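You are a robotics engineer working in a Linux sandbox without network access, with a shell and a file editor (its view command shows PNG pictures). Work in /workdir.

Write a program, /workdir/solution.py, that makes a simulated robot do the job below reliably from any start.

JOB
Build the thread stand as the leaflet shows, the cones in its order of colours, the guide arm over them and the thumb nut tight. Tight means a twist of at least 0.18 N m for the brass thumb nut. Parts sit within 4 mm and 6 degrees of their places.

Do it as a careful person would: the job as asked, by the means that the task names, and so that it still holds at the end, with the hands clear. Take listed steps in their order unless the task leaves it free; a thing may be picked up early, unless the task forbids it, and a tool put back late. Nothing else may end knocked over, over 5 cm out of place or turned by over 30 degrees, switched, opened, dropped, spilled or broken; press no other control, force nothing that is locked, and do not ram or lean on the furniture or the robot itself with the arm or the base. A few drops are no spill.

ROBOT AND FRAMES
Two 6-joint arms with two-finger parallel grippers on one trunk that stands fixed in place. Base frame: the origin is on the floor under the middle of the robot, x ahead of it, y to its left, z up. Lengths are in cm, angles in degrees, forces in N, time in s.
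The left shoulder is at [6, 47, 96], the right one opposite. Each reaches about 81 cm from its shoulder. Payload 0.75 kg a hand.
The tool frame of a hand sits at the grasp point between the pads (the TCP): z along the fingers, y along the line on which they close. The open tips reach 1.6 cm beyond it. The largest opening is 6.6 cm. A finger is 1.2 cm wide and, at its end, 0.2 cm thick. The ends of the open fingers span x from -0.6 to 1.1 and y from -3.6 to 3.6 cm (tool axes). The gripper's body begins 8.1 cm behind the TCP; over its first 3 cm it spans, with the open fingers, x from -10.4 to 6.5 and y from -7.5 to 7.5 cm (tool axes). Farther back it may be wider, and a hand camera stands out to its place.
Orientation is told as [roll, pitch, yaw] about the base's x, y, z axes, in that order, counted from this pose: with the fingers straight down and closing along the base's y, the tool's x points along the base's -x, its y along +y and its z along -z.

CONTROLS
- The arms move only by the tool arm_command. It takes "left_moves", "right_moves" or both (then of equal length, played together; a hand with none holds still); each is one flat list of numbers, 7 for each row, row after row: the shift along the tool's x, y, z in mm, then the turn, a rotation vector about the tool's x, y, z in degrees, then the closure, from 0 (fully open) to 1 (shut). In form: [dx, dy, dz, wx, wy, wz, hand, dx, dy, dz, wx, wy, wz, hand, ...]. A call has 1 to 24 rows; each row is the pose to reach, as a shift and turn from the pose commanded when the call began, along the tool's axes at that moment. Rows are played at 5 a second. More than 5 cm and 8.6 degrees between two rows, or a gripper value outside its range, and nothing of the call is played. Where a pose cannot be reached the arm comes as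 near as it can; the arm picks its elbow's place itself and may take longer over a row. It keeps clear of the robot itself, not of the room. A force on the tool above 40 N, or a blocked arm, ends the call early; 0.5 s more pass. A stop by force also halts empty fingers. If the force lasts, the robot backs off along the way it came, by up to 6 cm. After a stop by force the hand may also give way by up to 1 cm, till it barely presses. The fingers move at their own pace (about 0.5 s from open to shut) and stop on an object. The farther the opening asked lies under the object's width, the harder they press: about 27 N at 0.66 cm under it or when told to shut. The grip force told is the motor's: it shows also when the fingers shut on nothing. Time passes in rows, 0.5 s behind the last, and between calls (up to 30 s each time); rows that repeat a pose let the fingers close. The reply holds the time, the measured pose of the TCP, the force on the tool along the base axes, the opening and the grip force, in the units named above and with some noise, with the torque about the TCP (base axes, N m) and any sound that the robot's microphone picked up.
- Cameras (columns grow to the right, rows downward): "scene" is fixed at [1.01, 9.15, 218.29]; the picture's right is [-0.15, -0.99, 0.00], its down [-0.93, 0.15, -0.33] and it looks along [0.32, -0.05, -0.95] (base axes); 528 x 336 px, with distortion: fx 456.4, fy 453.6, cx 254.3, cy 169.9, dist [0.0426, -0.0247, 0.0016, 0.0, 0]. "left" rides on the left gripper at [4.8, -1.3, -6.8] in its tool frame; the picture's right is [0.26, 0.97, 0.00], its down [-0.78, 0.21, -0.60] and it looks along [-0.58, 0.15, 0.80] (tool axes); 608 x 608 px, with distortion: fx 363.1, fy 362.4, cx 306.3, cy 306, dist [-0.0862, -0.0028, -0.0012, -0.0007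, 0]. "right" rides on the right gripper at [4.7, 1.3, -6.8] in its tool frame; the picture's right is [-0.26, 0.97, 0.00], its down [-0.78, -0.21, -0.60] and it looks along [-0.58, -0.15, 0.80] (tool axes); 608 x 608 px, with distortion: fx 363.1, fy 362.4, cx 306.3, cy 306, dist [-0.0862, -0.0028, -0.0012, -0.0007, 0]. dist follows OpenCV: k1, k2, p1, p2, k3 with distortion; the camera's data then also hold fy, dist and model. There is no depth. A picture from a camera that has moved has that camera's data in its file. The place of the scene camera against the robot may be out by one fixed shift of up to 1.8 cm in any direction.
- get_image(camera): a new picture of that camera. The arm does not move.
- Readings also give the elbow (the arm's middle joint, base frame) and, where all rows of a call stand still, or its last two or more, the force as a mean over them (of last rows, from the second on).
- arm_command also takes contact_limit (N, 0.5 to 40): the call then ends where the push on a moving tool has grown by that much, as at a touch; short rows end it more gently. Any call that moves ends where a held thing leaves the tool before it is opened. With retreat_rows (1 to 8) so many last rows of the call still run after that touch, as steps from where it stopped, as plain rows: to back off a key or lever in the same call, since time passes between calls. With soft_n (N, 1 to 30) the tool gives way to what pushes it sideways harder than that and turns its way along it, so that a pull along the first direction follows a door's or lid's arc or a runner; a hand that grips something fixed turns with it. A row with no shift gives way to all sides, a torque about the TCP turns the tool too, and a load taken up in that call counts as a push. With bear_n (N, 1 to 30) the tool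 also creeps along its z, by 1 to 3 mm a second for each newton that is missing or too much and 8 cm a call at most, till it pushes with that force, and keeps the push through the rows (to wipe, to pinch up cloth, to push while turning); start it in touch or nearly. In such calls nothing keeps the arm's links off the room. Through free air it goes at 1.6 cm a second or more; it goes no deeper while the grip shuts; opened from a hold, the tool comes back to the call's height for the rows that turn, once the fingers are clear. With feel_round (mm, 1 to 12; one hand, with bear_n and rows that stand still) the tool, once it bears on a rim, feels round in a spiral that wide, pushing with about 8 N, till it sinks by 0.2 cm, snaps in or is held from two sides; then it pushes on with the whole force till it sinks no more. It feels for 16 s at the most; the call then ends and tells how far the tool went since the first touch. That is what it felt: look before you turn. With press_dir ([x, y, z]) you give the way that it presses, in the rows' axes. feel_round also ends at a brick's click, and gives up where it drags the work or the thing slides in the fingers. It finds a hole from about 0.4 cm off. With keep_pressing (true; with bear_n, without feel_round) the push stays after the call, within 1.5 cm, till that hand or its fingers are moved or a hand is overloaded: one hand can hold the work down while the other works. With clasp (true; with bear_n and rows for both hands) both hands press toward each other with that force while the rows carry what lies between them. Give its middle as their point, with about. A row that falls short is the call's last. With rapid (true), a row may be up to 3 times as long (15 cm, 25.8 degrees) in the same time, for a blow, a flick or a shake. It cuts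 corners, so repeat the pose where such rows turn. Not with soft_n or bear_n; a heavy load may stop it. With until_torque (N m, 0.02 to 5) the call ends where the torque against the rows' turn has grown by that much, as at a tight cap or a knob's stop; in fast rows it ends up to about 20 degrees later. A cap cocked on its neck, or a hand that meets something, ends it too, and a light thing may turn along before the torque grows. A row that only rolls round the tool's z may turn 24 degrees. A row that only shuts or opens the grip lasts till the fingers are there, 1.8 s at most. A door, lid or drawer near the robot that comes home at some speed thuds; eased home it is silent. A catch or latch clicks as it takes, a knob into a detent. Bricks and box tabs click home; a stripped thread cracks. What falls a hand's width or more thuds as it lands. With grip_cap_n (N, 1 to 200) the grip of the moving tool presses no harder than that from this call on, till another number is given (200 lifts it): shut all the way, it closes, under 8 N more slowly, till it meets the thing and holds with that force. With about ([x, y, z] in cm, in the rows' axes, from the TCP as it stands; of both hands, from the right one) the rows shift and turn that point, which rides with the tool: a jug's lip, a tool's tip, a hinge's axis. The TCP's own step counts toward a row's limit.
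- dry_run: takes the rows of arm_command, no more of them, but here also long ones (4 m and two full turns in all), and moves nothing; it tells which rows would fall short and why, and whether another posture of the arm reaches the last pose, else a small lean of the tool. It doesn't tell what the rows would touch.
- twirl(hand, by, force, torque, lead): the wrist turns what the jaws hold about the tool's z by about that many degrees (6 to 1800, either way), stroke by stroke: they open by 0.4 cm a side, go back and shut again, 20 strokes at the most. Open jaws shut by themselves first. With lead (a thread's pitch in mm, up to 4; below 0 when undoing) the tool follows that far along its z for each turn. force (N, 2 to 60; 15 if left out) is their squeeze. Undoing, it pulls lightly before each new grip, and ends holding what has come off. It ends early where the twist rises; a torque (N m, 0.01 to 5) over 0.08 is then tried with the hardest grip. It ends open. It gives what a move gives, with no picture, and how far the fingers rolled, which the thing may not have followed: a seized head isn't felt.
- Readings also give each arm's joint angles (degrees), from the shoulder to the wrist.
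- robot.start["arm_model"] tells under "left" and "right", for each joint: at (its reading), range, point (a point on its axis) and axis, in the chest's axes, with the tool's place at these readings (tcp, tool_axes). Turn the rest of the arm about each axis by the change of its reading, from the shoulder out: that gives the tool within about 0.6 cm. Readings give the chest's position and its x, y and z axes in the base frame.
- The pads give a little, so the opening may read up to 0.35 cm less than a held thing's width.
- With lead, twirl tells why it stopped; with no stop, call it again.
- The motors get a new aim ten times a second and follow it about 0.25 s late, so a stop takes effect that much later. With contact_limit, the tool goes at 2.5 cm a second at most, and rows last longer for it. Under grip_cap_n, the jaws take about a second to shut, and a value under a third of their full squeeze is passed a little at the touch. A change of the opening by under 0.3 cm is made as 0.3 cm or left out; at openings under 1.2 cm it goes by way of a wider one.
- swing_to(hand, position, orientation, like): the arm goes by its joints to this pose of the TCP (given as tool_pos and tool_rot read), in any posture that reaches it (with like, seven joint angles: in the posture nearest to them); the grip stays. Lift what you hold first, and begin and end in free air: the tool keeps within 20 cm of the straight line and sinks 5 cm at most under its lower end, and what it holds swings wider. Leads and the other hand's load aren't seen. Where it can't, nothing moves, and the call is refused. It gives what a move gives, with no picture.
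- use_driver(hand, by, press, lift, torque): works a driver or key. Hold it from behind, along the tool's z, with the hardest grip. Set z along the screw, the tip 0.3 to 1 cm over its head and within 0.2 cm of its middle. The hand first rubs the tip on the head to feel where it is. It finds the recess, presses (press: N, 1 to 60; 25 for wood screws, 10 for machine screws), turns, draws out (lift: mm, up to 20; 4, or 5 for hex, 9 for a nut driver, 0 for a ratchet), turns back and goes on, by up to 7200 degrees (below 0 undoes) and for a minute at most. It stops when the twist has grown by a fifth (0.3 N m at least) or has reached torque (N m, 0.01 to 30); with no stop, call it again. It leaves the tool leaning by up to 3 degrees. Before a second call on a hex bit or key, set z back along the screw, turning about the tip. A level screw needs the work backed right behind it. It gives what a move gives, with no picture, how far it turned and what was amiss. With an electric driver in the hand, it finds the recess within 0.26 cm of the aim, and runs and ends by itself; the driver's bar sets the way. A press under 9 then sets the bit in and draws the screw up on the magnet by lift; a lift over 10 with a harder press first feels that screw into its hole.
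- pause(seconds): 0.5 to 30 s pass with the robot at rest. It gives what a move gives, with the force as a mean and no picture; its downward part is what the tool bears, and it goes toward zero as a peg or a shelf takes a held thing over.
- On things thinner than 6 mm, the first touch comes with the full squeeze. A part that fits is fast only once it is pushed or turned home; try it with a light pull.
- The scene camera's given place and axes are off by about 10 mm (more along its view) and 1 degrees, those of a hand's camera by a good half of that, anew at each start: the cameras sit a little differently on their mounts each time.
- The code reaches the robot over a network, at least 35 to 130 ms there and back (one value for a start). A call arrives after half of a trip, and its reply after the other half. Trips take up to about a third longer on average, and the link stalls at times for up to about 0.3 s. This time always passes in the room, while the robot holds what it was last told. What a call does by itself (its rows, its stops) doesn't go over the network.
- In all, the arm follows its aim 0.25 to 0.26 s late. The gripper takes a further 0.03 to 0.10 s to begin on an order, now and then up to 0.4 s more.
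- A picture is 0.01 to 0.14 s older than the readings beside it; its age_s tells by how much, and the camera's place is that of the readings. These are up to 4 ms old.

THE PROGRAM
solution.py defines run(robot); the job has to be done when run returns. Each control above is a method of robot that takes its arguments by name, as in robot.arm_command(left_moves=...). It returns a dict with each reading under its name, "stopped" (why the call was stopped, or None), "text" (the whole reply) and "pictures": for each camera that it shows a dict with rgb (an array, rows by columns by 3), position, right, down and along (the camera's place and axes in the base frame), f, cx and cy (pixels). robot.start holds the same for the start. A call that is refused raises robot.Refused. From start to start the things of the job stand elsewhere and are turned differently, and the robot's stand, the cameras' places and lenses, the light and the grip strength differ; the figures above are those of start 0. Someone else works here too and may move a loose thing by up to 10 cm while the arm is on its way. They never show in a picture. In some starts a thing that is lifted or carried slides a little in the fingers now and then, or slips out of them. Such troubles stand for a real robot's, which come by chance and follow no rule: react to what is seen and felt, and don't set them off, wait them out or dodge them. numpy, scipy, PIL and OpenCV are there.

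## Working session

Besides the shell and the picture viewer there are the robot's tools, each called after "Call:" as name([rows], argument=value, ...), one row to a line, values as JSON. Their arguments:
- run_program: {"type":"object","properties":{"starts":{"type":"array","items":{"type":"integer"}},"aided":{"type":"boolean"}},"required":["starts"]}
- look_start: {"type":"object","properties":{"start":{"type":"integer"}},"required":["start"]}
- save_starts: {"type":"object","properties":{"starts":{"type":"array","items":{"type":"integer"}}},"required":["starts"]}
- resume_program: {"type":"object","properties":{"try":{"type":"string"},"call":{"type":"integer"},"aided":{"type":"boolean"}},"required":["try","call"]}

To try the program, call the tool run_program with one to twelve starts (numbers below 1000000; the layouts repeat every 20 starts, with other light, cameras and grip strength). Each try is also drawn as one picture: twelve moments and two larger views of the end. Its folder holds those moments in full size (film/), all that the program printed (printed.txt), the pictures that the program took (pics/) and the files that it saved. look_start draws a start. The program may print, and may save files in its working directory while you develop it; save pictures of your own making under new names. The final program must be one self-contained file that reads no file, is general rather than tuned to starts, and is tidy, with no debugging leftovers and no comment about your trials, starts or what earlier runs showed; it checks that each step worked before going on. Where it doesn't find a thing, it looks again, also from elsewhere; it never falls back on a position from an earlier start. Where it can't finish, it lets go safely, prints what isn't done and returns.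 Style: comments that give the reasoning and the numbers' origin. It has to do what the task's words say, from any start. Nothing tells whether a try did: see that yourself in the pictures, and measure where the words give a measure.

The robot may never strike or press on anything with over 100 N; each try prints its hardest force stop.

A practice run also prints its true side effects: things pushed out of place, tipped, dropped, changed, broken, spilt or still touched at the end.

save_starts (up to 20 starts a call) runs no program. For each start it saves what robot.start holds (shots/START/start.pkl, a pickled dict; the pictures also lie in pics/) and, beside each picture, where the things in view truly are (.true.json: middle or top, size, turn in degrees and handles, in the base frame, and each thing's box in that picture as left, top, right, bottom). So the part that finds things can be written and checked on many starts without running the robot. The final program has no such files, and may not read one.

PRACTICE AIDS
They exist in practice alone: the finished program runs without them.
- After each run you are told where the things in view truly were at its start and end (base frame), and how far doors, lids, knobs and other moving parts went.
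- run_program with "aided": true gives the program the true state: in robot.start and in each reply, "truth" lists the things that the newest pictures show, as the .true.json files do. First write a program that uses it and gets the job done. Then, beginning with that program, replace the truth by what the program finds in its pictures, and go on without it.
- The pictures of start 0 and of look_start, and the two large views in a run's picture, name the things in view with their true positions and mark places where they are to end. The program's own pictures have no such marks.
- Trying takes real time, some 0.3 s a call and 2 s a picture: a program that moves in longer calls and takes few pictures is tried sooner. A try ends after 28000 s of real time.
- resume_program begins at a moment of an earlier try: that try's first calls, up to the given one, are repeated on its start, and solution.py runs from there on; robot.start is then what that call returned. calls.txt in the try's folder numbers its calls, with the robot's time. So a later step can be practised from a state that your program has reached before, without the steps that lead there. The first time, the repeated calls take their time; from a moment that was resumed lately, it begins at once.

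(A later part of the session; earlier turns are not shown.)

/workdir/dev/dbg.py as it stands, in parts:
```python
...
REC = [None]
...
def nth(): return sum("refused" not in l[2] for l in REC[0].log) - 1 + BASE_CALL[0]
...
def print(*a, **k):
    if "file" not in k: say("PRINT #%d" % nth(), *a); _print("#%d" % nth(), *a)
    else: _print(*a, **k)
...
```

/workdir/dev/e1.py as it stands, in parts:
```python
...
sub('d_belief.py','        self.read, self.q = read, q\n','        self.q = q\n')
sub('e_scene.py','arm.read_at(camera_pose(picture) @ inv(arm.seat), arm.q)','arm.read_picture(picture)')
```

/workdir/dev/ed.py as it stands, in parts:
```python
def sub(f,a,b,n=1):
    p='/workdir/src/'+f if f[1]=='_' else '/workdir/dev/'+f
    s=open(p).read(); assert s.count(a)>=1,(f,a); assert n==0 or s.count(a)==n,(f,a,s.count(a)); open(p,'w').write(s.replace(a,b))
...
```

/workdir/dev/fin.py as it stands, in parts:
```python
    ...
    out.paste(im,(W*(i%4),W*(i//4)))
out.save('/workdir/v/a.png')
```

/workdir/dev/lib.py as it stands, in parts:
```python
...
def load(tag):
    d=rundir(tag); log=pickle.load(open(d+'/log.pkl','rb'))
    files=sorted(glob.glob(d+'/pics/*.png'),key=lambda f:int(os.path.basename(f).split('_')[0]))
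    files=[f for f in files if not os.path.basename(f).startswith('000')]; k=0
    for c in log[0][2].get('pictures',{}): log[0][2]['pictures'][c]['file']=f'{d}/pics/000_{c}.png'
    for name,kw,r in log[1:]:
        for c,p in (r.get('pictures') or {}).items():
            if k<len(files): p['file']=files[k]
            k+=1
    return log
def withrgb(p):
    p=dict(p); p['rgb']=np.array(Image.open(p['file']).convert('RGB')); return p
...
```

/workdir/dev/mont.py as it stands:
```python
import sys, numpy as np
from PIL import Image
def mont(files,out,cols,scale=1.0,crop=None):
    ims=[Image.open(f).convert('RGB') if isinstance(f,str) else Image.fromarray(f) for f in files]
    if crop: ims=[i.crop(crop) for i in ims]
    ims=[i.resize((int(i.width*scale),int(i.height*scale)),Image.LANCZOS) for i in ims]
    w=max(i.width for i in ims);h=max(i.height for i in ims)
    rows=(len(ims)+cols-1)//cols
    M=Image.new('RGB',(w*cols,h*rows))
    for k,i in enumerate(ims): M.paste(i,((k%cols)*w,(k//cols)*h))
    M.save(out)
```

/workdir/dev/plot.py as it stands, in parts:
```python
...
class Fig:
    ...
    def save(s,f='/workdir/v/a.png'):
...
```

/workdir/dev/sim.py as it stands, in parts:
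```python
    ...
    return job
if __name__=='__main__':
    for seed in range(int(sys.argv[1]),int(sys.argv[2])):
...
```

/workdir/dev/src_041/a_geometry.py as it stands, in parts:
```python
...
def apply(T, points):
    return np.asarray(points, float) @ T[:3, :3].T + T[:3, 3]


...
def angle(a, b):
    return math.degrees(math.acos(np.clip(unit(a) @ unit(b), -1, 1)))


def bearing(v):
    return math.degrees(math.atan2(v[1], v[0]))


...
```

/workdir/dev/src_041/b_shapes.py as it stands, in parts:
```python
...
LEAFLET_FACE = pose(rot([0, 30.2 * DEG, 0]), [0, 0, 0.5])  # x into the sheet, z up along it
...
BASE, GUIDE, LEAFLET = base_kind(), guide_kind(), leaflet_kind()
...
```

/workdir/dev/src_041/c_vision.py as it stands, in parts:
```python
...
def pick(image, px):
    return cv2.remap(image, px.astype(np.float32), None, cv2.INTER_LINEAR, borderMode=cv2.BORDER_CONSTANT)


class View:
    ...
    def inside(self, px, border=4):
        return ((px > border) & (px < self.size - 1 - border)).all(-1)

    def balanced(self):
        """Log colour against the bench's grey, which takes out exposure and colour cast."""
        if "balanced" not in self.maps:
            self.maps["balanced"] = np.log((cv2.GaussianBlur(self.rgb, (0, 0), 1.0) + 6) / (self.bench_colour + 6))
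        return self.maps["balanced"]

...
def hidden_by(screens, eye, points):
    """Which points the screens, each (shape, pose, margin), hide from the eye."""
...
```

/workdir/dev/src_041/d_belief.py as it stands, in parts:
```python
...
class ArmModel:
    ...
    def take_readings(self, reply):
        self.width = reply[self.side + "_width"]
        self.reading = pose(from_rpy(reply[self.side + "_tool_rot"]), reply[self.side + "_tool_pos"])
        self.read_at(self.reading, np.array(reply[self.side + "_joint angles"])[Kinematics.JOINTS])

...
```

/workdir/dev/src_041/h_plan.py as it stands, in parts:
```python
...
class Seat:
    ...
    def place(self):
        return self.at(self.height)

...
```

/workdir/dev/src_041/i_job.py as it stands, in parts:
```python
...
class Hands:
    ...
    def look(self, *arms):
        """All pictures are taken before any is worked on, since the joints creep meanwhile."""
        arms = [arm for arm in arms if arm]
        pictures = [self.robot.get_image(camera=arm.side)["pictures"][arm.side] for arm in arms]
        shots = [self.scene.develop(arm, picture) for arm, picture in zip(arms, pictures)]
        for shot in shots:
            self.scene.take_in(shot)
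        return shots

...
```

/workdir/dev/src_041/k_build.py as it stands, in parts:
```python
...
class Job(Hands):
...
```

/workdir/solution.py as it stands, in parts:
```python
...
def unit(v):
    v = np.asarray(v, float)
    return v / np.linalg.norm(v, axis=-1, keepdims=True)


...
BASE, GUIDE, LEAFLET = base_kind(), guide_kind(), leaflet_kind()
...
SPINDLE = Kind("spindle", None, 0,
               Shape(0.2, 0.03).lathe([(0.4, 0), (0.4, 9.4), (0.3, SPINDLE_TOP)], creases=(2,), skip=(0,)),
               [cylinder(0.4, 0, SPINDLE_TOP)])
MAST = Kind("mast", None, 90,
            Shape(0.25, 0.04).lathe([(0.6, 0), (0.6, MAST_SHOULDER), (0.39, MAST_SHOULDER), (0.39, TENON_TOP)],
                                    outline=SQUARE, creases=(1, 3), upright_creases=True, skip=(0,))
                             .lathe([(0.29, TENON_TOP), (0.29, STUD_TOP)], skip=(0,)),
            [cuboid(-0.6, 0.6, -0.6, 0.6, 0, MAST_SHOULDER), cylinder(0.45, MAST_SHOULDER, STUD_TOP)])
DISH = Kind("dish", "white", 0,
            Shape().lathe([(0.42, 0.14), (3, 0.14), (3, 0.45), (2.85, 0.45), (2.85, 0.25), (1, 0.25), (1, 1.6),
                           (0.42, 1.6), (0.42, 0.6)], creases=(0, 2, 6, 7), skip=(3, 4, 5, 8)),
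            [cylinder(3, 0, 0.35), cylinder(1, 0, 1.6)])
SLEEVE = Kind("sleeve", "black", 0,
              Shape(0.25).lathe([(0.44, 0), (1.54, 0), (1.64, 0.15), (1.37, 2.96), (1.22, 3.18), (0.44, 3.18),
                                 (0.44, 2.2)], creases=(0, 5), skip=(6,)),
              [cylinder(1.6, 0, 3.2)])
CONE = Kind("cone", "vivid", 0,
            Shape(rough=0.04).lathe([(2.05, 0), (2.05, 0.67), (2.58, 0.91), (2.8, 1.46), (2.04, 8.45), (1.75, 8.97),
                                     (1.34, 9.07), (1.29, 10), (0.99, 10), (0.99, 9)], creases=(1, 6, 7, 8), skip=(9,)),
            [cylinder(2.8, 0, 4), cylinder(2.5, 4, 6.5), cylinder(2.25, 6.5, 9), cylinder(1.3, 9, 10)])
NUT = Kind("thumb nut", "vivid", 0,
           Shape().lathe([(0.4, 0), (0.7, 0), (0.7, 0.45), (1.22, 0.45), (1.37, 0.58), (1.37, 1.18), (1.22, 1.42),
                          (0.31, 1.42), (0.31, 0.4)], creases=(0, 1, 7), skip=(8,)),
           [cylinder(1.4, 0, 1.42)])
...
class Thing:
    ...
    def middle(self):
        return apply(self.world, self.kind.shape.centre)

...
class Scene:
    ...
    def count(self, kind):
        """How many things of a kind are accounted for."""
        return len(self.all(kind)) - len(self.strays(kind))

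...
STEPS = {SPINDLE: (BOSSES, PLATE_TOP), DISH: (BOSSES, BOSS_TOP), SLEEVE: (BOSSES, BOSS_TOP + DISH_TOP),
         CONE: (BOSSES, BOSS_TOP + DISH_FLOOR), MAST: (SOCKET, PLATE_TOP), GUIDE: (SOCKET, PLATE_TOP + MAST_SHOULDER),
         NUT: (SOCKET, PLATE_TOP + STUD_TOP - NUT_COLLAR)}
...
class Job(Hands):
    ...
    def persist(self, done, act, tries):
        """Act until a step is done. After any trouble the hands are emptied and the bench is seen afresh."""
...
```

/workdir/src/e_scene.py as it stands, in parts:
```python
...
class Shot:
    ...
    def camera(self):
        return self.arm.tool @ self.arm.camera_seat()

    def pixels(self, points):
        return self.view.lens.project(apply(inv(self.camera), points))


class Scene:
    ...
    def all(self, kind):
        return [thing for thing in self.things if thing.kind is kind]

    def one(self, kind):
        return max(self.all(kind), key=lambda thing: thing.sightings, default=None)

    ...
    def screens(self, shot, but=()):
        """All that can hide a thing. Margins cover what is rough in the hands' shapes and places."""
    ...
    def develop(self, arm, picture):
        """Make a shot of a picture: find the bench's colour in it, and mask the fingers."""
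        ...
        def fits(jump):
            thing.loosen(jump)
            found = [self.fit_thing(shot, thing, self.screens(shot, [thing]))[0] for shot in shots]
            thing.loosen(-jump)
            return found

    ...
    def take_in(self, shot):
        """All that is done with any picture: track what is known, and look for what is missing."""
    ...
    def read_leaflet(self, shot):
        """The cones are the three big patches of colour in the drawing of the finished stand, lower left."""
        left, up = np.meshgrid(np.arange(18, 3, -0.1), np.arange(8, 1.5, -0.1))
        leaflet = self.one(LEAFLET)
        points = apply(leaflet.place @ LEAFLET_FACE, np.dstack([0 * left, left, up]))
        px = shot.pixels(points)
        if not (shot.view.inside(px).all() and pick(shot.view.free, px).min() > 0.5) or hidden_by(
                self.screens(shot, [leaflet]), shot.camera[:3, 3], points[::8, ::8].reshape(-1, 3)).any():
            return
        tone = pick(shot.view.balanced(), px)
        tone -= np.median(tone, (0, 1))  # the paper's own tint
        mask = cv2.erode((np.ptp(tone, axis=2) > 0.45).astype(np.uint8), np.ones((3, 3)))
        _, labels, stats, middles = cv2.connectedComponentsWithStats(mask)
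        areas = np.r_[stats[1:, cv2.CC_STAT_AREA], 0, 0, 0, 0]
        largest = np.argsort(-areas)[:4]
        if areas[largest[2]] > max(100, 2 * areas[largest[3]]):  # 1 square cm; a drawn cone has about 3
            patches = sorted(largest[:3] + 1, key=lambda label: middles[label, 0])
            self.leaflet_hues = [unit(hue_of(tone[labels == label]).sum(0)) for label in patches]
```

Call:
run_program(starts=[230])

```text
start 230: the program ran to its end; ended at 1315 s after 874 calls; force stops 0; side effects: none; picture: runs/044_start230/film.png
truly, at the start (base frame, cm): spindle middle [50.0, -20.0, 79.3], turned -90.0 degrees; cone dish middle [33.4, 18.4, 74.8], turned -72.0 degrees; tapered sleeve middle [31.1, 9.4, 75.6], turned -80.0 degrees; overlock cone middle [42.3, 30.3, 79.0], turned -91.0 degrees; spindle middle [50.0, -24.5, 79.3], turned -90.0 degrees; cone dish middle [50.0, 29.0, 74.8], turned -88.0 degrees; tapered sleeve middle [41.1, 19.4, 75.6], turned 50.0 degrees; overlock cone middle [64.3, 31.3, 79.0], turned 112.0 degrees; spindle middle [50.0, -29.0, 79.3], turned -90.0 degrees; cone dish middle [50.0, 20.6, 74.8], turned -93.0 degrees; tapered sleeve middle [34.6, -9.3, 75.6], turned -93.0 degrees; overlock cone middle [33.7, 29.4, 79.0], turned -101.0 degrees; square mast middle [50.0, -34.5, 85.6], turned -90.0 degrees; thread guide arm middle [33.3, -28.2, 74.9], turned 70.0 degrees; brass thumb nut middle [59.0, -21.5, 74.7], turned -91.0 degrees; thread stand leaflet middle [64.7, 4.0, 87.3], turned -90.0 degrees
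truly, at the end (base frame, cm): cone dish middle [44.5, -0.1, 78.0], turned -77.0 degrees; overlock cone middle [44.6, 9.5, 82.5], turned -111.0 degrees; cone dish middle [44.5, -9.5, 78.0], turned -34.0 degrees; overlock cone middle [44.5, 0.0, 82.5], turned 91.0 degrees; cone dish middle [44.5, 9.5, 78.0], turned -109.0 degrees; overlock cone middle [44.5, -9.5, 82.5], turned -99.0 degrees; square mast middle [50.5, 0.0, 86.0], turned -1.0 degrees; thread guide arm middle [47.7, 0.1, 94.9], turned -91.0 degrees; brass thumb nut middle [50.4, 0.0, 96.5], turned -8.0 degrees
truly, parts that move: light switch rocker turns from -7 (shut) to 7 (open) degrees: 7 at the start, 7 to 7 on the way, 7 at the end
the thumb nut isn't where it was
the thumb nut holds a twist of 0.36 N m
the thread stand is built
```

```bash
cd /workdir; for d in runs/043_start220 runs/043_start223 runs/041_start21?; do echo "== $d $(grep SPANNER $d/dbg.txt | cut -c1-22) $(grep 'open . 0.0' $d/dbg.txt | tail -1 | grep -o 'w[0-9.]* g[0-9]*') $(grep -o 'twist of.*' $d/printed.txt)"; grep " firm " $d/dbg.txt | cut -d' ' -f6- | cut -c1-50 | tr '\n' ' ' | sed 's/None//g;s/  */ /g' | cut -c1-330; echo; done; sed -n 1045,1106p runs/043_start220/dbg.txt | grep -v "^    o" | cut -c1-130
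```

```text
== runs/043_start220 SPANNER right 50 [64.9 w2.70 g21 twist of 0.24 N m
0.07 [ 0.19 -0.02 0.11 0.22] z-0.04 0.04 [0.26 0.17 0.14 0.24] z0.02 0.02 [0.25 0.25 0.1 0.12] z-0.05 0.02 [0.07 0.3 0.04] z-0.70 0.01 [0.11 0.16 0.15] z-0.87 

== runs/043_start223 SPANNER left 50 [-16.3 w2.66 g34 twist of 0.36 N m
-0.00 [0.05 0.2 0.36 0.32] z-0.16 -0.01 [0.36 0.28 0.18 0.41] z-0.25 -0.01 [0.33 0.26 0.12 0.42] z-0.11 -0.01 [0.24 0.3 0.09 0.48] z-0.24 

== runs/041_start210 SPANNER right 36 [91.8 w2.69 g21 twist of 0.29 N m
0.09 [0.17 0.09 0.17] z-0.94 0.04 [ 0.21 0.17 0.24 0.06 -0.42] z-0.12 0.02 [ 0.29 0.05 0.28 0.08 -0.2 ] z0.02 0.02 [ 0.33 0.12 0.3 0.2 -0.48] z-0.52 0.02 [ 0.3 0.09 0.19 0.13 -0.31] z0.01 

== runs/041_start211 SPANNER right 28 [ 96. w2.63 g33 twist of 0.35 N m
0.12 [ 0.21 0.32 0.17 0.39 -0.07] z-0.12 0.09 [ 0.18 0.35 0.37 0.06 -0.14] z0.03 0.07 [ 0.28 0.21 0.34 0.09 -0.19] z-0.02 0.06 [ 0.32 0.13 0.35 0.09 -0.16] z-0.07 

== runs/041_start212 SPANNER left 43 [ -8.2 w2.66 g26 twist of 0.28 N m
0.01 [ 0.22 0.32 0.16 0.34 -0.28] z-0.16 0.00 [ 0.19 0.3 0.2 0.27 -0.28] z-0.26 -0.00 [ 0.13 0.2 0.24 0.26 -0.28] z-0.10 -0.00 [ 0.2 0.26 0.23 0.28 -0.24] z-0.09 

== runs/041_start213 SPANNER left 36 [ -4.0 w2.66 g31 twist of 0.41 N m
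0.06 [0.03 0.03 0.07 0.11 0.23 0.23] z0.02 -0.02 [ 0.17 0.36 0.42 0.21 -0.39] z0.19 -0.03 [ 0.41 0.15 0.45 0.24 -0.37] z-0.04 -0.03 [ 0.46 0.27 0.33 0.28 -0.35] z0.07 

== runs/041_start214 SPANNER left 28 [ 13.2 w2.62 g33 twist of 0.37 N m
0.06 [ 0.04 0.05 0.15 0.2 0.35 -0.12] z-0.26 -0.01 [ 0.26 -0.03 0.44 0.27 -0.25] z-0.02 -0.02 [ 0.34 0.07 0.46 0.16 -0.27] z-0.02 -0.02 [ 0.37 0.12 0.39 0.19 -0.24] z-0.06 

== runs/041_start215 SPANNER right 36 [ 96. w2.67 g32 twist of 0.33 N m
0.11 [ 0.15 0.28 0.35 0.18 -0.05] z-0.04 0.08 [ 0.41 0.19 0.36 0.24 -0.23] z0.04 0.07 [ 0.3 0.21 0.31 0.21 -0.24] z0.01 0.07 [ 0.33 0.2 0.33 0.25 -0.22] z-0.00 

== runs/041_start216 SPANNER left 36 [  15. w2.70 g26 twist of 0.29 N m
0.14 [ 0.04 0.16 0.34 0.23 -0.05] z-0.16 0.11 [ 0.21 0.19 0.18 0.29 -0.37] z-0.17 0.07 [ 0.24 0.26 0.15 0.29 -0.36] z-0.06 0.06 [ 0.18 0.3 0.16 0.29 -0.36] z-0.16 

== runs/041_start217 SPANNER left 36 [ -1.1 w2.62 g33 twist of 0.38 N m
0.07 [-0.02 0.06 0.02 0.11 0.2 0.37] z-0.09 0.03 [ 0.19 0.44 0.35 0.39 -0.36] z-0.10 0.01 [ 0.01 -0. 0.13 0.27 0.48 -0.33] z0.03 N -0.01 [ 0.22 0.43 0.38 0.26 -0.34] z0.02 -0.01 [ 0.31 0.2 0.39 0.25 -0.26] z0.05 -0.01 [ 0.33 0.14 0.25 0.16 -0.28] z-0.06 

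== runs/041_start218 SPANNER right 36 [92.1 w2.67 g22 twist of 0.27 N m
0.10 [ 0.25 0.27 0.08 0.27 -0.17] z-0.04 0.07 [ 0.32 0.14 0.24 0.13 -0.31] z-0.19 0.07 [ 0.32 0.16 0.27 0.16 -0.31] z-0.24 0.05 [ 0.37 0.16 0.27 0.16 -0.3 ] z-0.06 

== runs/041_start219 SPANNER left 36 [  5.0 w2.63 g31 twist of 0.32 N m
0.10 [0.02 0.06 0.03 0.09 0.24 0.14] z0.13 0.03 [ 0.08 0.33 0.31 0.16 -0.31] z-0.04 0.03 [ 0.32 0.06 0.33 0.13 -0.33] z-0.01 0.02 [ 0.32 0.05 0.31 0.1 -0.34] z-0.08 

   gripped #990 [-0.09 -0.01 -0.25]
   #995 open r 4.2 t1443 F[5.4, 7.2, 1.9] M[-0.08, 0.19, -0.07] w4.20 g0
STROKE #995 0      gap 0.09 [0.11 0.07 0.05 0.03] z-0.34 None
   offset [-0.23 -0.37 20.88] lean 0.4 yaw 0.0 entry 21.95 height 21.45
   look #997 skew -0.6 None [-0.08  0.04 -0.02]
   #998 open r 0.0 t1448 F[-14.1, -9.5, -0.1] M[0.11, -0.19, -0.09] w2.67 g21
   gripped #998 [-0.1   0.04 -0.  ]
   #1003 open r 4.2 t1455 F[6.8, 6.8, 1.4] M[-0.08, 0.18, -0.08] w4.23 g0
STROKE #1003 0      gap 0.08 [0.07 0.03 0.02 0.09] z0.21 None
   offset [-0.23 -0.38 20.87] lean 0.4 yaw 0.0 entry 21.95 height 21.45
   look #1005 skew -2.1 None [ 0.04 -0.03 -0.07]
   #1006 open r 0.0 t1460 F[-13.0, -7.8, 0.3] M[0.15, -0.11, -0.06] w2.70 g20
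   gripped #1006 [ 0.06 -0.01 -0.11]
   #1012 open r 4.2 t1468 F[12.0, 13.4, 0.5] M[-0.15, 0.07, -0.08] w4.26 g0
STROKE #1012 0 firm gap 0.07 [ 0.19 -0.02  0.11  0.22] z-0.04 None
   offset [-0.24 -0.35 20.85] lean 0.5 yaw 0.0 entry 21.95 height 21.45
   look #1013 skew -2.7 None [ 0.28  0.22 -0.08]
   offset [-0.23 -0.36 20.84] lean 0.6 yaw 0.0 entry 21.95 height 21.45
   look #1015 skew -2.8 None [ 0.03 -0.06  0.03]
   #1016 open r 0.0 t1474 F[-13.7, -8.7, 0.2] M[0.13, -0.12, -0.09] w2.67 g21
   gripped #1016 [ 0.01 -0.    0.1 ]
   #1022 open r 4.2 t1481 F[7.8, 9.2, -0.9] M[-0.03, 0.0, 0.0] w4.29 g0
STROKE #1022 0 firm gap 0.04 [0.26 0.17 0.14 0.24] z0.02 None
   offset [-0.24 -0.36 20.84] lean 0.7 yaw 0.0 entry 21.95 height 21.45
   look #1023 skew -0.8 None [ 0.09  0.4  -0.03]
   offset [-0.23 -0.36 20.82] lean 0.7 yaw -0.0 entry 21.95 height 21.45
   look #1025 skew -1.4 None [-0.01 -0.01  0.04]
   #1026 open r 0.0 t1488 F[-14.1, -8.5, -1.0] M[0.14, -0.16, -0.1] w2.67 g21
   gripped #1026 [0.   0.01 0.02]
   #1032 open r 4.2 t1495 F[8.6, 11.5, -1.2] M[-0.07, 0.0, -0.04] w4.23 g0
STROKE #1032 0 firm gap 0.02 [0.25 0.25 0.1  0.12] z-0.05 None
   offset [-0.23 -0.34 20.82] lean 0.6 yaw -0.0 entry 21.95 height 21.45
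   look #1033 skew -1.3 None [ 0.03  0.09 -0.05]
   offset [-0.22 -0.35 20.82] lean 0.5 yaw -0.0 entry 21.95 height 21.45
   look #1035 skew -1.4 None [ 0.04 -0.03 -0.01]
   #1036 open r 0.0 t1501 F[7.5, 4.4, 6.0] M[-0.2, 0.06, 0.07] w2.70 g21
   gripped #1036 [-0.05 -0.16 -0.02]
   #1040 open r 4.2 t1508 F[-4.0, -3.8, -2.2] M[0.04, -0.19, 0.05] w4.20 g0
STROKE #1040 0 firm gap 0.02 [0.07 0.3  0.04] z-0.70 None
   offset [-0.22 -0.26 20.83] lean 0.2 yaw 0.0 entry 21.95 height 21.45
   look #1041 skew -0.4 None [-0.21 -0.29 -0.72]
   offset [-0.21 -0.27 20.81] lean 0.3 yaw -0.0 entry 21.95 height 21.45
   look #1043 skew -0.7 None [-0.03  0.02 -0.05]
   #1044 open r 0.0 t1513 F[-11.6, -7.0, 0.5] M[0.07, -0.18, -0.11] w2.70 g21
   gripped #1044 [-0.03  0.02 -0.07]
STOPPED stopped in row 3 (right hand): the held thing left the tool; the commanded pose is now the measured one
TROUBLE in turn_to 1048 Trouble the right arm was stopped: stopped in row 3 (right hand): the held thing left the tool; the comman
   #1049 open r 4.2 t1525 F[-5.0, -5.7, -0.3] M[0.01, -0.09, 0.03] w4.23 g0
STROKE #1049 0 firm gap 0.01 [0.11 0.16 0.15] z-0.87 None
   offset [-0.19 -0.22 20.81] lean 0.3 yaw -0.0 entry 21.95 height 21.45
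   look #1050 skew -0.2 None [-0.07  0.28 -0.9 ]
```

```bash
cd /workdir/dev; cat lib.py | cut -c1-200 | head -30; cat > /tmp/lf.py <<'E'
import sys
from lib import *
import lib
def replay0(run,last):
    log=[l for l in load(run) if 'refused' not in l[2]]
    st=dict(log[0][2]); st['pictures']={c:p for c,p in st['pictures'].items()}
    class R: start=st
    job=Job(R)
    for call in range(1,last):
        name,kw,r=log[call]
        if name=='get_image':
            a=job.arms[kw['camera']=='right']
            shot=job.scene.develop(a,withrgb(r['pictures'][a.side])); yield job,shot,call
        else:
            for a in job.arms: a.take_readings(r)
if __name__=='__main__':
  for job,shot,call in replay0(sys.argv[1],int(sys.argv[2])):
    sc=job.scene; sc.take_in(shot); L=sc.one(LEAFLET)
    fs=[(t,f) for t,f in shot.fits.items() if t!='fingers' and t.kind is LEAFLET]
    print(call,shot.arm.side[0],['%.2f/%.2f/%.2f'%(f.support,f.contrast,f.share) for t,f in fs],L in shot.seen,L and L.place[:3,3].round(1),L and round(bearing(L.place[:3,0]),1),sc.leaflet_hues is not None)
E
./py /tmp/lf.py 043_start223 62
```

```text
import glob,pickle,os,sys,time,json
from PIL import Image
SRC=sorted(glob.glob('/workdir/src/*.py'))
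for _f in SRC: exec(compile(open(_f).read(),_f,'exec'))
from mont import mont
np.set_printoptions(precision=2,suppress=True,linewidth=170)
def rundir(tag): return sorted(glob.glob(f'/workdir/runs/{tag}'+('' if 'start' in tag else '*')))[0]
def load(tag):
    d=rundir(tag); log=pickle.load(open(d+'/log.pkl','rb'))
    files=sorted(glob.glob(d+'/pics/*.png'),key=lambda f:int(os.path.basename(f).split('_')[0]))
    files=[f for f in files if not os.path.basename(f).startswith('000')]; k=0
    for c in log[0][2].get('pictures',{}): log[0][2]['pictures'][c]['file']=f'{d}/pics/000_{c}.png'
    for name,kw,r in log[1:]:
        for c,p in (r.get('pictures') or {}).items():
            if k<len(files): p['file']=files[k]
            k+=1
    return log
def withrgb(p):
    p=dict(p); p['rgb']=np.array(Image.open(p['file']).convert('RGB')); return p
def overlay(shot,scale=1,crop=None,extra=()):
    im=cv2.resize(shot.view.rgb.astype(np.uint8),None,fx=scale,fy=scale,interpolation=cv2.INTER_CUBIC)
    for t,f in shot.fits.items():
        if not hasattr(f,'edges'): continue
        ok=t in shot.seen or t=='fingers'
        for p,s in zip(f.edges.motion(f.place)[0],f.edges.support):
            cv2.circle(im,tuple(np.round(((p+.5)*scale-.5)*8).astype(int)),6,((0,255,0) if s>.4 else (255,0,0)) if ok else (0,120,255),-1,cv2.LINE_AA,3)
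    for P,c in extra:
        for p in shot.pixels(P): cv2.circle(im,tuple(np.round(((p+.5)*scale-.5)*8).astype(int)),6,c,-1,cv2.LINE_AA,3)
    im=im[::-1,::-1]
    if crop: im=im[int(crop[1]*scale):int(crop[3]*scale),int(crop[0]*scale):int(crop[2]*scale)]
5 l ['0.78/0.74/0.44'] False None None False
7 l ['0.78/0.80/0.63'] True [67.  -4.5  0. ] 2.0 False
9 l ['0.76/0.76/0.97'] True [67.  -4.4  0. ] 1.8 False
11 l ['0.78/0.96/0.22'] True [67.  -4.4  0. ] 1.9 False
13 l ['0.79/1.00/0.07'] True [67.  -4.4  0. ] 1.8 False
15 l ['0.75/0.38/0.46'] True [66.9 -4.4  0. ] 1.8 False
18 r ['0.78/0.65/0.43'] True [65.8 -5.9  0. ] 0.7 False
20 r ['0.77/0.72/0.62'] True [65.4 -6.2  0. ] 0.3 False
22 r ['0.78/0.75/0.66'] True [65.4 -6.2  0. ] 0.3 False
24 r ['0.76/0.69/0.26'] True [65.4 -6.2  0. ] 0.2 False
26 r ['0.79/0.79/0.35'] True [65.3 -6.3  0. ] 0.2 False
28 r ['0.79/0.58/0.59'] True [65.3 -6.2  0. ] 0.2 False
31 l ['0.78/0.82/0.64'] True [65.3 -6.3  0. ] 0.2 False
33 l ['0.76/0.64/0.85'] True [65.3 -6.2  0. ] 0.2 False
35 l ['0.77/0.70/0.67'] True [65.3 -6.2  0. ] 0.2 False
37 l ['0.78/0.83/0.64'] True [65.3 -6.2  0. ] 0.2 False
42 l ['0.78/0.65/0.37'] True [65.3 -6.2  0. ] 0.2 False
44 l ['0.78/0.82/0.57'] True [65.3 -6.2  0. ] 0.2 False
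46 l ['0.77/0.79/0.93'] True [65.3 -6.2  0. ] 0.2 False
48 l ['0.78/0.99/0.21'] True [65.3 -6.2  0. ] 0.2 False
50 l ['0.00/0.00/0.00'] False [65.3 -6.2  0. ] 0.2 False
52 l ['0.75/0.45/0.48'] True [65.3 -6.2  0. ] 0.2 False
55 r ['0.78/0.65/0.55'] True [65.3 -6.2  0. ] 0.2 True
57 r ['0.77/0.71/0.62'] True [65.3 -6.2  0. ] 0.2 True
59 r ['0.78/0.76/0.66'] True [65.3 -6.2  0. ] 0.2 True
61 r ['0.76/0.70/0.26'] True [65.3 -6.2  0. ] 0.2 True
```

```bash
cd /workdir/dev; cat > /tmp/lf2.py <<'E'
import sys; sys.path.insert(0,'/tmp')
from lf import *
ims=[]
for run,last in (('043_start223',56),('043_start220',30),('041_start210',30),('041_start215',30)):
  for job,shot,call in replay0(run,last):
    sc=job.scene; sc.take_in(shot); leaflet=sc.one(LEAFLET)
    if leaflet not in shot.seen: continue
    left, up = np.meshgrid(np.arange(18, 3, -0.1), np.arange(8, 1.5, -0.1))
    points = apply(leaflet.place @ LEAFLET_FACE, np.dstack([0 * left, left, up])); px = shot.pixels(points)
    ins=shot.view.inside(px).all(); free=pick(shot.view.free, px).min()>0.5
    hid=hidden_by(sc.screens(shot, [leaflet]), shot.camera[:3, 3], points[::8, ::8].reshape(-1, 3)).any()
    if not ins or not free: continue
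    tone = pick(shot.view.balanced(), px); tone -= np.median(tone, (0, 1))
    mask = cv2.erode((np.ptp(tone, axis=2) > 0.45).astype(np.uint8), np.ones((3, 3)))
    _, labels, stats, middles = cv2.connectedComponentsWithStats(mask)
    print(run[-3:],call,shot.arm.side[0],'hid',hid,np.sort(stats[1:,4])[::-1][:5])
    im=np.vstack([pick(shot.view.rgb,px),np.dstack([np.clip(np.ptp(tone,axis=2)*200,0,255)]*3),np.dstack([mask*255]*3)]).astype(np.uint8)
    im=np.ascontiguousarray(im); cv2.putText(im,'%s/%d'%(run[-3:],call),(2,10),0,.35,(255,255,0)); ims.append(im)
ims+= [ims[0]*0]*(-len(ims)%9)
Image.fromarray(np.vstack([np.hstack(ims[i:i+9]) for i in range(0,len(ims),9)])).save('/workdir/v/a.png')
E
./py /tmp/lf2.py
```

```text
223 7 l hid False [153  93  83]
223 9 l hid False [128  65  50]
223 22 r hid False [167 101  72]
223 28 r hid False [174 106  75]
223 31 l hid True [173 129 121]
223 33 l hid False [152 100  97]
223 35 l hid True [174 133 120]
223 37 l hid True [169 128 121]
223 42 l hid False [156  92  81]
223 44 l hid False [160  95  88]
223 46 l hid False [126  72  54]
223 52 l hid False [144  83  76]
223 55 r hid False [184 122 107]
220 5 l hid False [188 122 108]
220 7 l hid False [198 128 115]
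220 9 l hid False [186 114  99]
220 22 r hid False [153  63  42]
220 28 r hid False [150  59  29]
210 5 l hid False [190 128 116]
210 7 l hid False [192 136 125]
210 9 l hid False [183 117 111]
210 15 l hid False [192 127 126]
210 22 r hid False [163  83  52]
210 28 r hid False [134  38   4]
215 7 l hid False [192 131 120]
215 9 l hid False [173 100  99]
215 15 l hid False [176 106 103]
215 22 r hid False [171  92  75]
215 28 r hid False [172  90  65]
```

View /workdir/v/a.png

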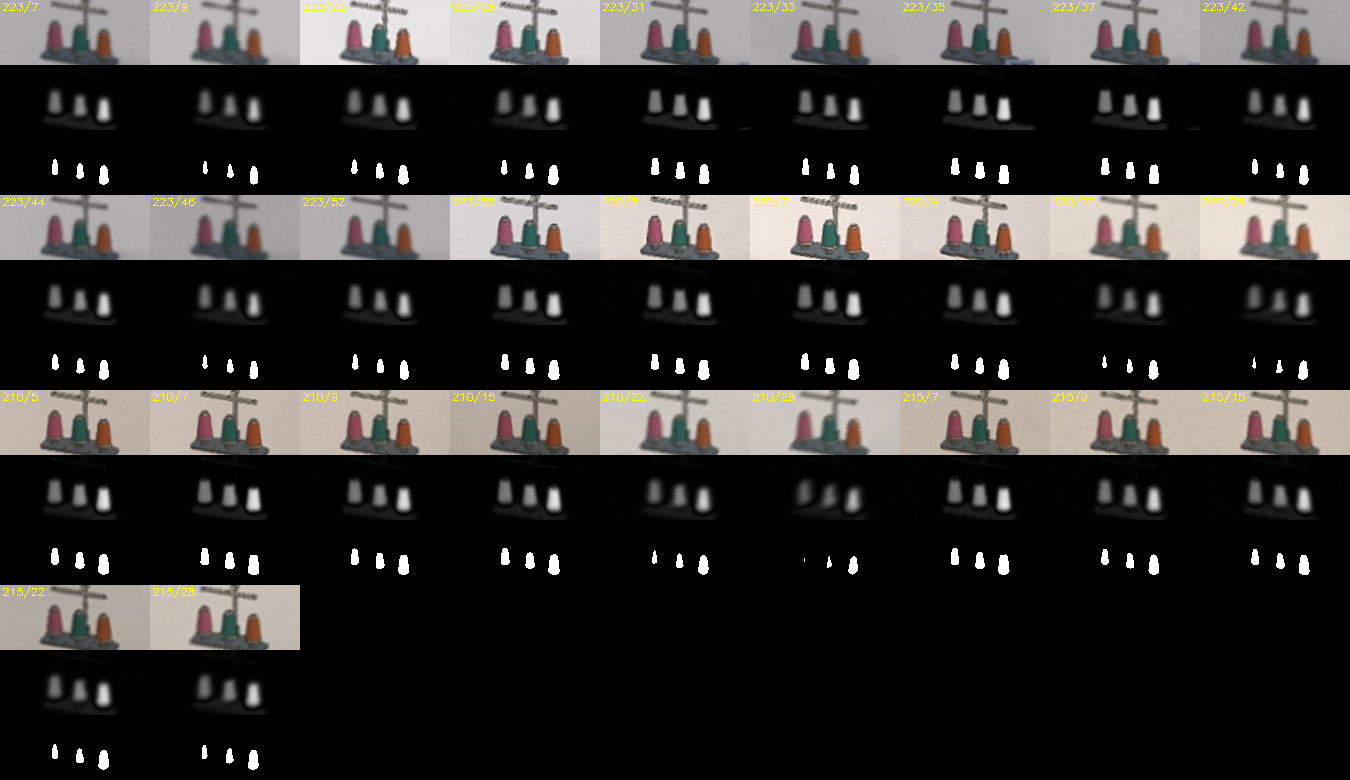

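```bash
cd /workdir/dev; cat > /tmp/e.py <<'E'
from ed import *
sub('e_scene.py','''        """The cones are the three big patches of colour in the drawing of the finished stand, lower left."""
''','''        """The cones are the three big patches of colour in the drawing of the finished stand, lower left.
        Nothing may be in front of it but the base, which has too little colour to pass for a patch."""
''')
sub('e_scene.py','''        px = shot.pixels(points)
        if not (shot.view.inside(px).all() and pick(shot.view.free, px).min() > 0.5) or hidden_by(
                self.screens(shot, [leaflet]), shot.camera[:3, 3], points[::8, ::8].reshape(-1, 3)).any():
            return
''','''        px, screens = shot.pixels(points), self.screens(shot, [leaflet, self.one(BASE)])
        if not (shot.view.inside(px).all() and pick(shot.view.free, px).min() > 0.5) or hidden_by(
                screens, shot.camera[:3, 3], points[::8, ::8].reshape(-1, 3)).any():
            return
''')
sub('e_scene.py','''        mask = cv2.erode((np.ptp(tone, axis=2) > 0.45).astype(np.uint8), np.ones((3, 3)))
''','''        # The limit lies halfway between the drawn base (0.15) and the palest cone (0.6).
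        mask = cv2.erode((np.ptp(tone, axis=2) > 0.38).astype(np.uint8), np.ones((3, 3)))
''')
sub('e_scene.py','''        if areas[largest[2]] > max(100, 2 * areas[largest[3]]):  # 1 square cm; a drawn cone has about 3
''','''        if areas[largest[2]] > max(50, 2 * areas[largest[3]]):  # square mm; a drawn cone has 150, less if blurred
''')
E
./py /tmp/e.py; cat > /tmp/lf3.py <<'E'
import sys,glob; sys.path.insert(0,'/tmp')
from lf import *
REF=None
for d in sys.argv[1:]:
  out=[]
  for job,shot,call in replay0(d,38 if '223' in d else 30):
    sc=job.scene; sc.leaflet_hues=None; sc.take_in(shot)
    if sc.leaflet_hues is not None:
        H=np.array(sc.leaflet_hues)
        if REF is None: REF=H; print(H)
        out.append('%d%s:%.0f'%(call,shot.arm.side[0],max(angle(a,b) for a,b in zip(H,REF))))
  print(d,' '.join(out),flush=True)
E
(timeout 400 ./py /tmp/lf3.py 043_start223 043_start220 041_start21{0,1,2,3} > /tmp/o1 2>&1 &  timeout 400 ./py /tmp/lf3.py 041_start21{4,5,6,7,8,9} > /tmp/o2 2>&1; wait); cat /tmp/o1 /tmp/o2; ls m*.py; for f in m*.py; do grep -l "survey" $f; done | head -20 | tr '\n' ' '; tail -25 dbg.py | cut -c1-200
```

```text
[[ 0.75 -0.66 -0.09]
 [-0.81  0.45  0.36]
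 [ 0.74 -0.08 -0.67]]
043_start223 7l:0 9l:1 22r:0 28r:0 31l:1 33l:0 35l:1 37l:1
043_start220 5l:2 7l:2 9l:2 22r:2 28r:2
041_start210 5l:2 7l:2 9l:1 15l:1 22r:2
041_start211 9l:1 15l:2 22r:1 28r:2
041_start212 5l:1 9l:1 22r:1 28r:1
041_start213 5l:1 7l:2 9l:1 15l:1 22r:2
[[ 0.75 -0.66 -0.09]
 [-0.81  0.45  0.36]
 [ 0.74 -0.06 -0.67]]
041_start214 5l:0 15l:0
041_start215 7l:2 9l:2 15l:1 22r:2 28r:2
041_start216 5l:1 7l:1 9l:1 22r:2
041_start217 5l:4 7l:2 15l:3 28r:4
041_start218 7l:1 9l:1 15l:1 28r:2
041_start219 5l:2 11l:1 15l:1 22r:1
m0.py
m1.py
m10.py
m11.py
m12.py
m13.py
m14.py
m2.py
m3.py
m4.py
m5.py
m6.py
m7.py
m8.py
m9.py
models.py
mont.py
ms.py
m1.py m14.py m2.py m7.py m8.py         pickle.dump(REC[0].log, open("log.pkl", "wb")); say("END calls", nth(), "pics", SHOTS[0], "cpu %.0f" % time.process_time(), "rss", __import__("resource").getrusage(0).ru_maxrss // 1024)
wrap(Hands, "look", before=lambda job, *a: [sh.view.maps.clear() for sh, n in LAST])
class _P(pickle.Pickler):
    def persistent_id(self, o):
        if isinstance(o, Kind): return ("kind", [k for k, v in globals().items() if v is o and k.isupper()][0])
        if isinstance(o, Grip):
            for k, gs in GRIPS.items():
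                if o in gs: return ("grip", self.persistent_id(k)[1], gs.index(o))
        if isinstance(o, Rec): return ("robot",)
        if isinstance(o, type) and o.__module__ == __name__: return ("cls", o.__name__)
class _U(pickle.Unpickler):
    def persistent_load(self, p):
        return REC[0] if p[0] == "robot" else GRIPS[globals()[p[1]]][p[2]] if p[0] == "grip" else globals()[p[1]]
def checkpoint(name, *objs):
    with open("ck_%s.pkl" % name, "wb") as f: _P(f).dump(objs)
    say("CHECKPOINT", name, "call", nth())
def restore(path, call): BASE_CALL[0] = call; return _U(open(path, "rb")).load()
os.makedirs("snap", exist_ok=True)
SEAT = [None]
def _snap(job, arm, watcher=None, *a, **k):
    if "line" in arm.__dict__: return
    with open("snap/%d.pkl" % nth(), "wb") as f: _P(f).dump((job, arm, watcher, a, k, SEAT[0], SHOTS[0]))
wrap(Hands, "check_load", before=_snap)
wrap(Hands, "put", before=lambda job, seat, *a, **k: SEAT.__setitem__(0, seat))
wrap(Hands, "take", before=lambda job, *a, **k: SEAT.__setitem__(0, None))
```

```bash
cd /workdir/dev; cat > m15.py <<'E'
KEY = {NUT: "nut", GUIDE: "guide", SLEEVE: "sleeve", CONE: "overlock", DISH: "dish", SPINDLE: "spindle", MAST: "mast"}
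def main(robot):
    job = Job(robot)
    job.persist(lambda: job.scene.all(MAST), job.survey, 3)
    sc = job.scene
    true = {}
    for _, _, r in REC[0].log:
        for x in r.get("truth") or []: true[x["name"], tuple(np.round(np.array(x["centre"][:2]) / 1.5))] = x
    worst = {}
    for t in sc.things:
        if t.kind in KEY:
            worst[t.kind.name] = max(worst.get(t.kind.name, 0), min([np.linalg.norm(np.array(x["centre"][:2]) - t.middle[:2]) for x in true.values() if KEY[t.kind] in x["name"]] + [99]))
    H = np.array(sc.leaflet_hues)
    scores = np.array([H @ unit(t.hue) for t in sc.all(CONE)])
    print("SURVEY calls", nth(), "counts", [sc.count(k) for k in STEPS], "worst", {k[:5]: round(v, 1) for k, v in worst.items()},
          "cones", sorted(scores.argmax(1).tolist()), "margin %.2f" % np.min(np.diff(np.sort(scores, 1), axis=1)[:, 1]))
E
grep -n "def run\|main" dbg.py | head; cat ../src/*.py dbg.py m15.py > /workdir/dev/survey_check.py; printf 'exec(compile(open("/workdir/dev/survey_check.py").read(), "survey_check.py", "exec"))\n' > /workdir/solution.py; python -m py_compile survey_check.py && echo ok
```

```text
117:def main(robot): real_run(robot)
122:def run(robot):
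124:    try: main(REC[0])
ok
```

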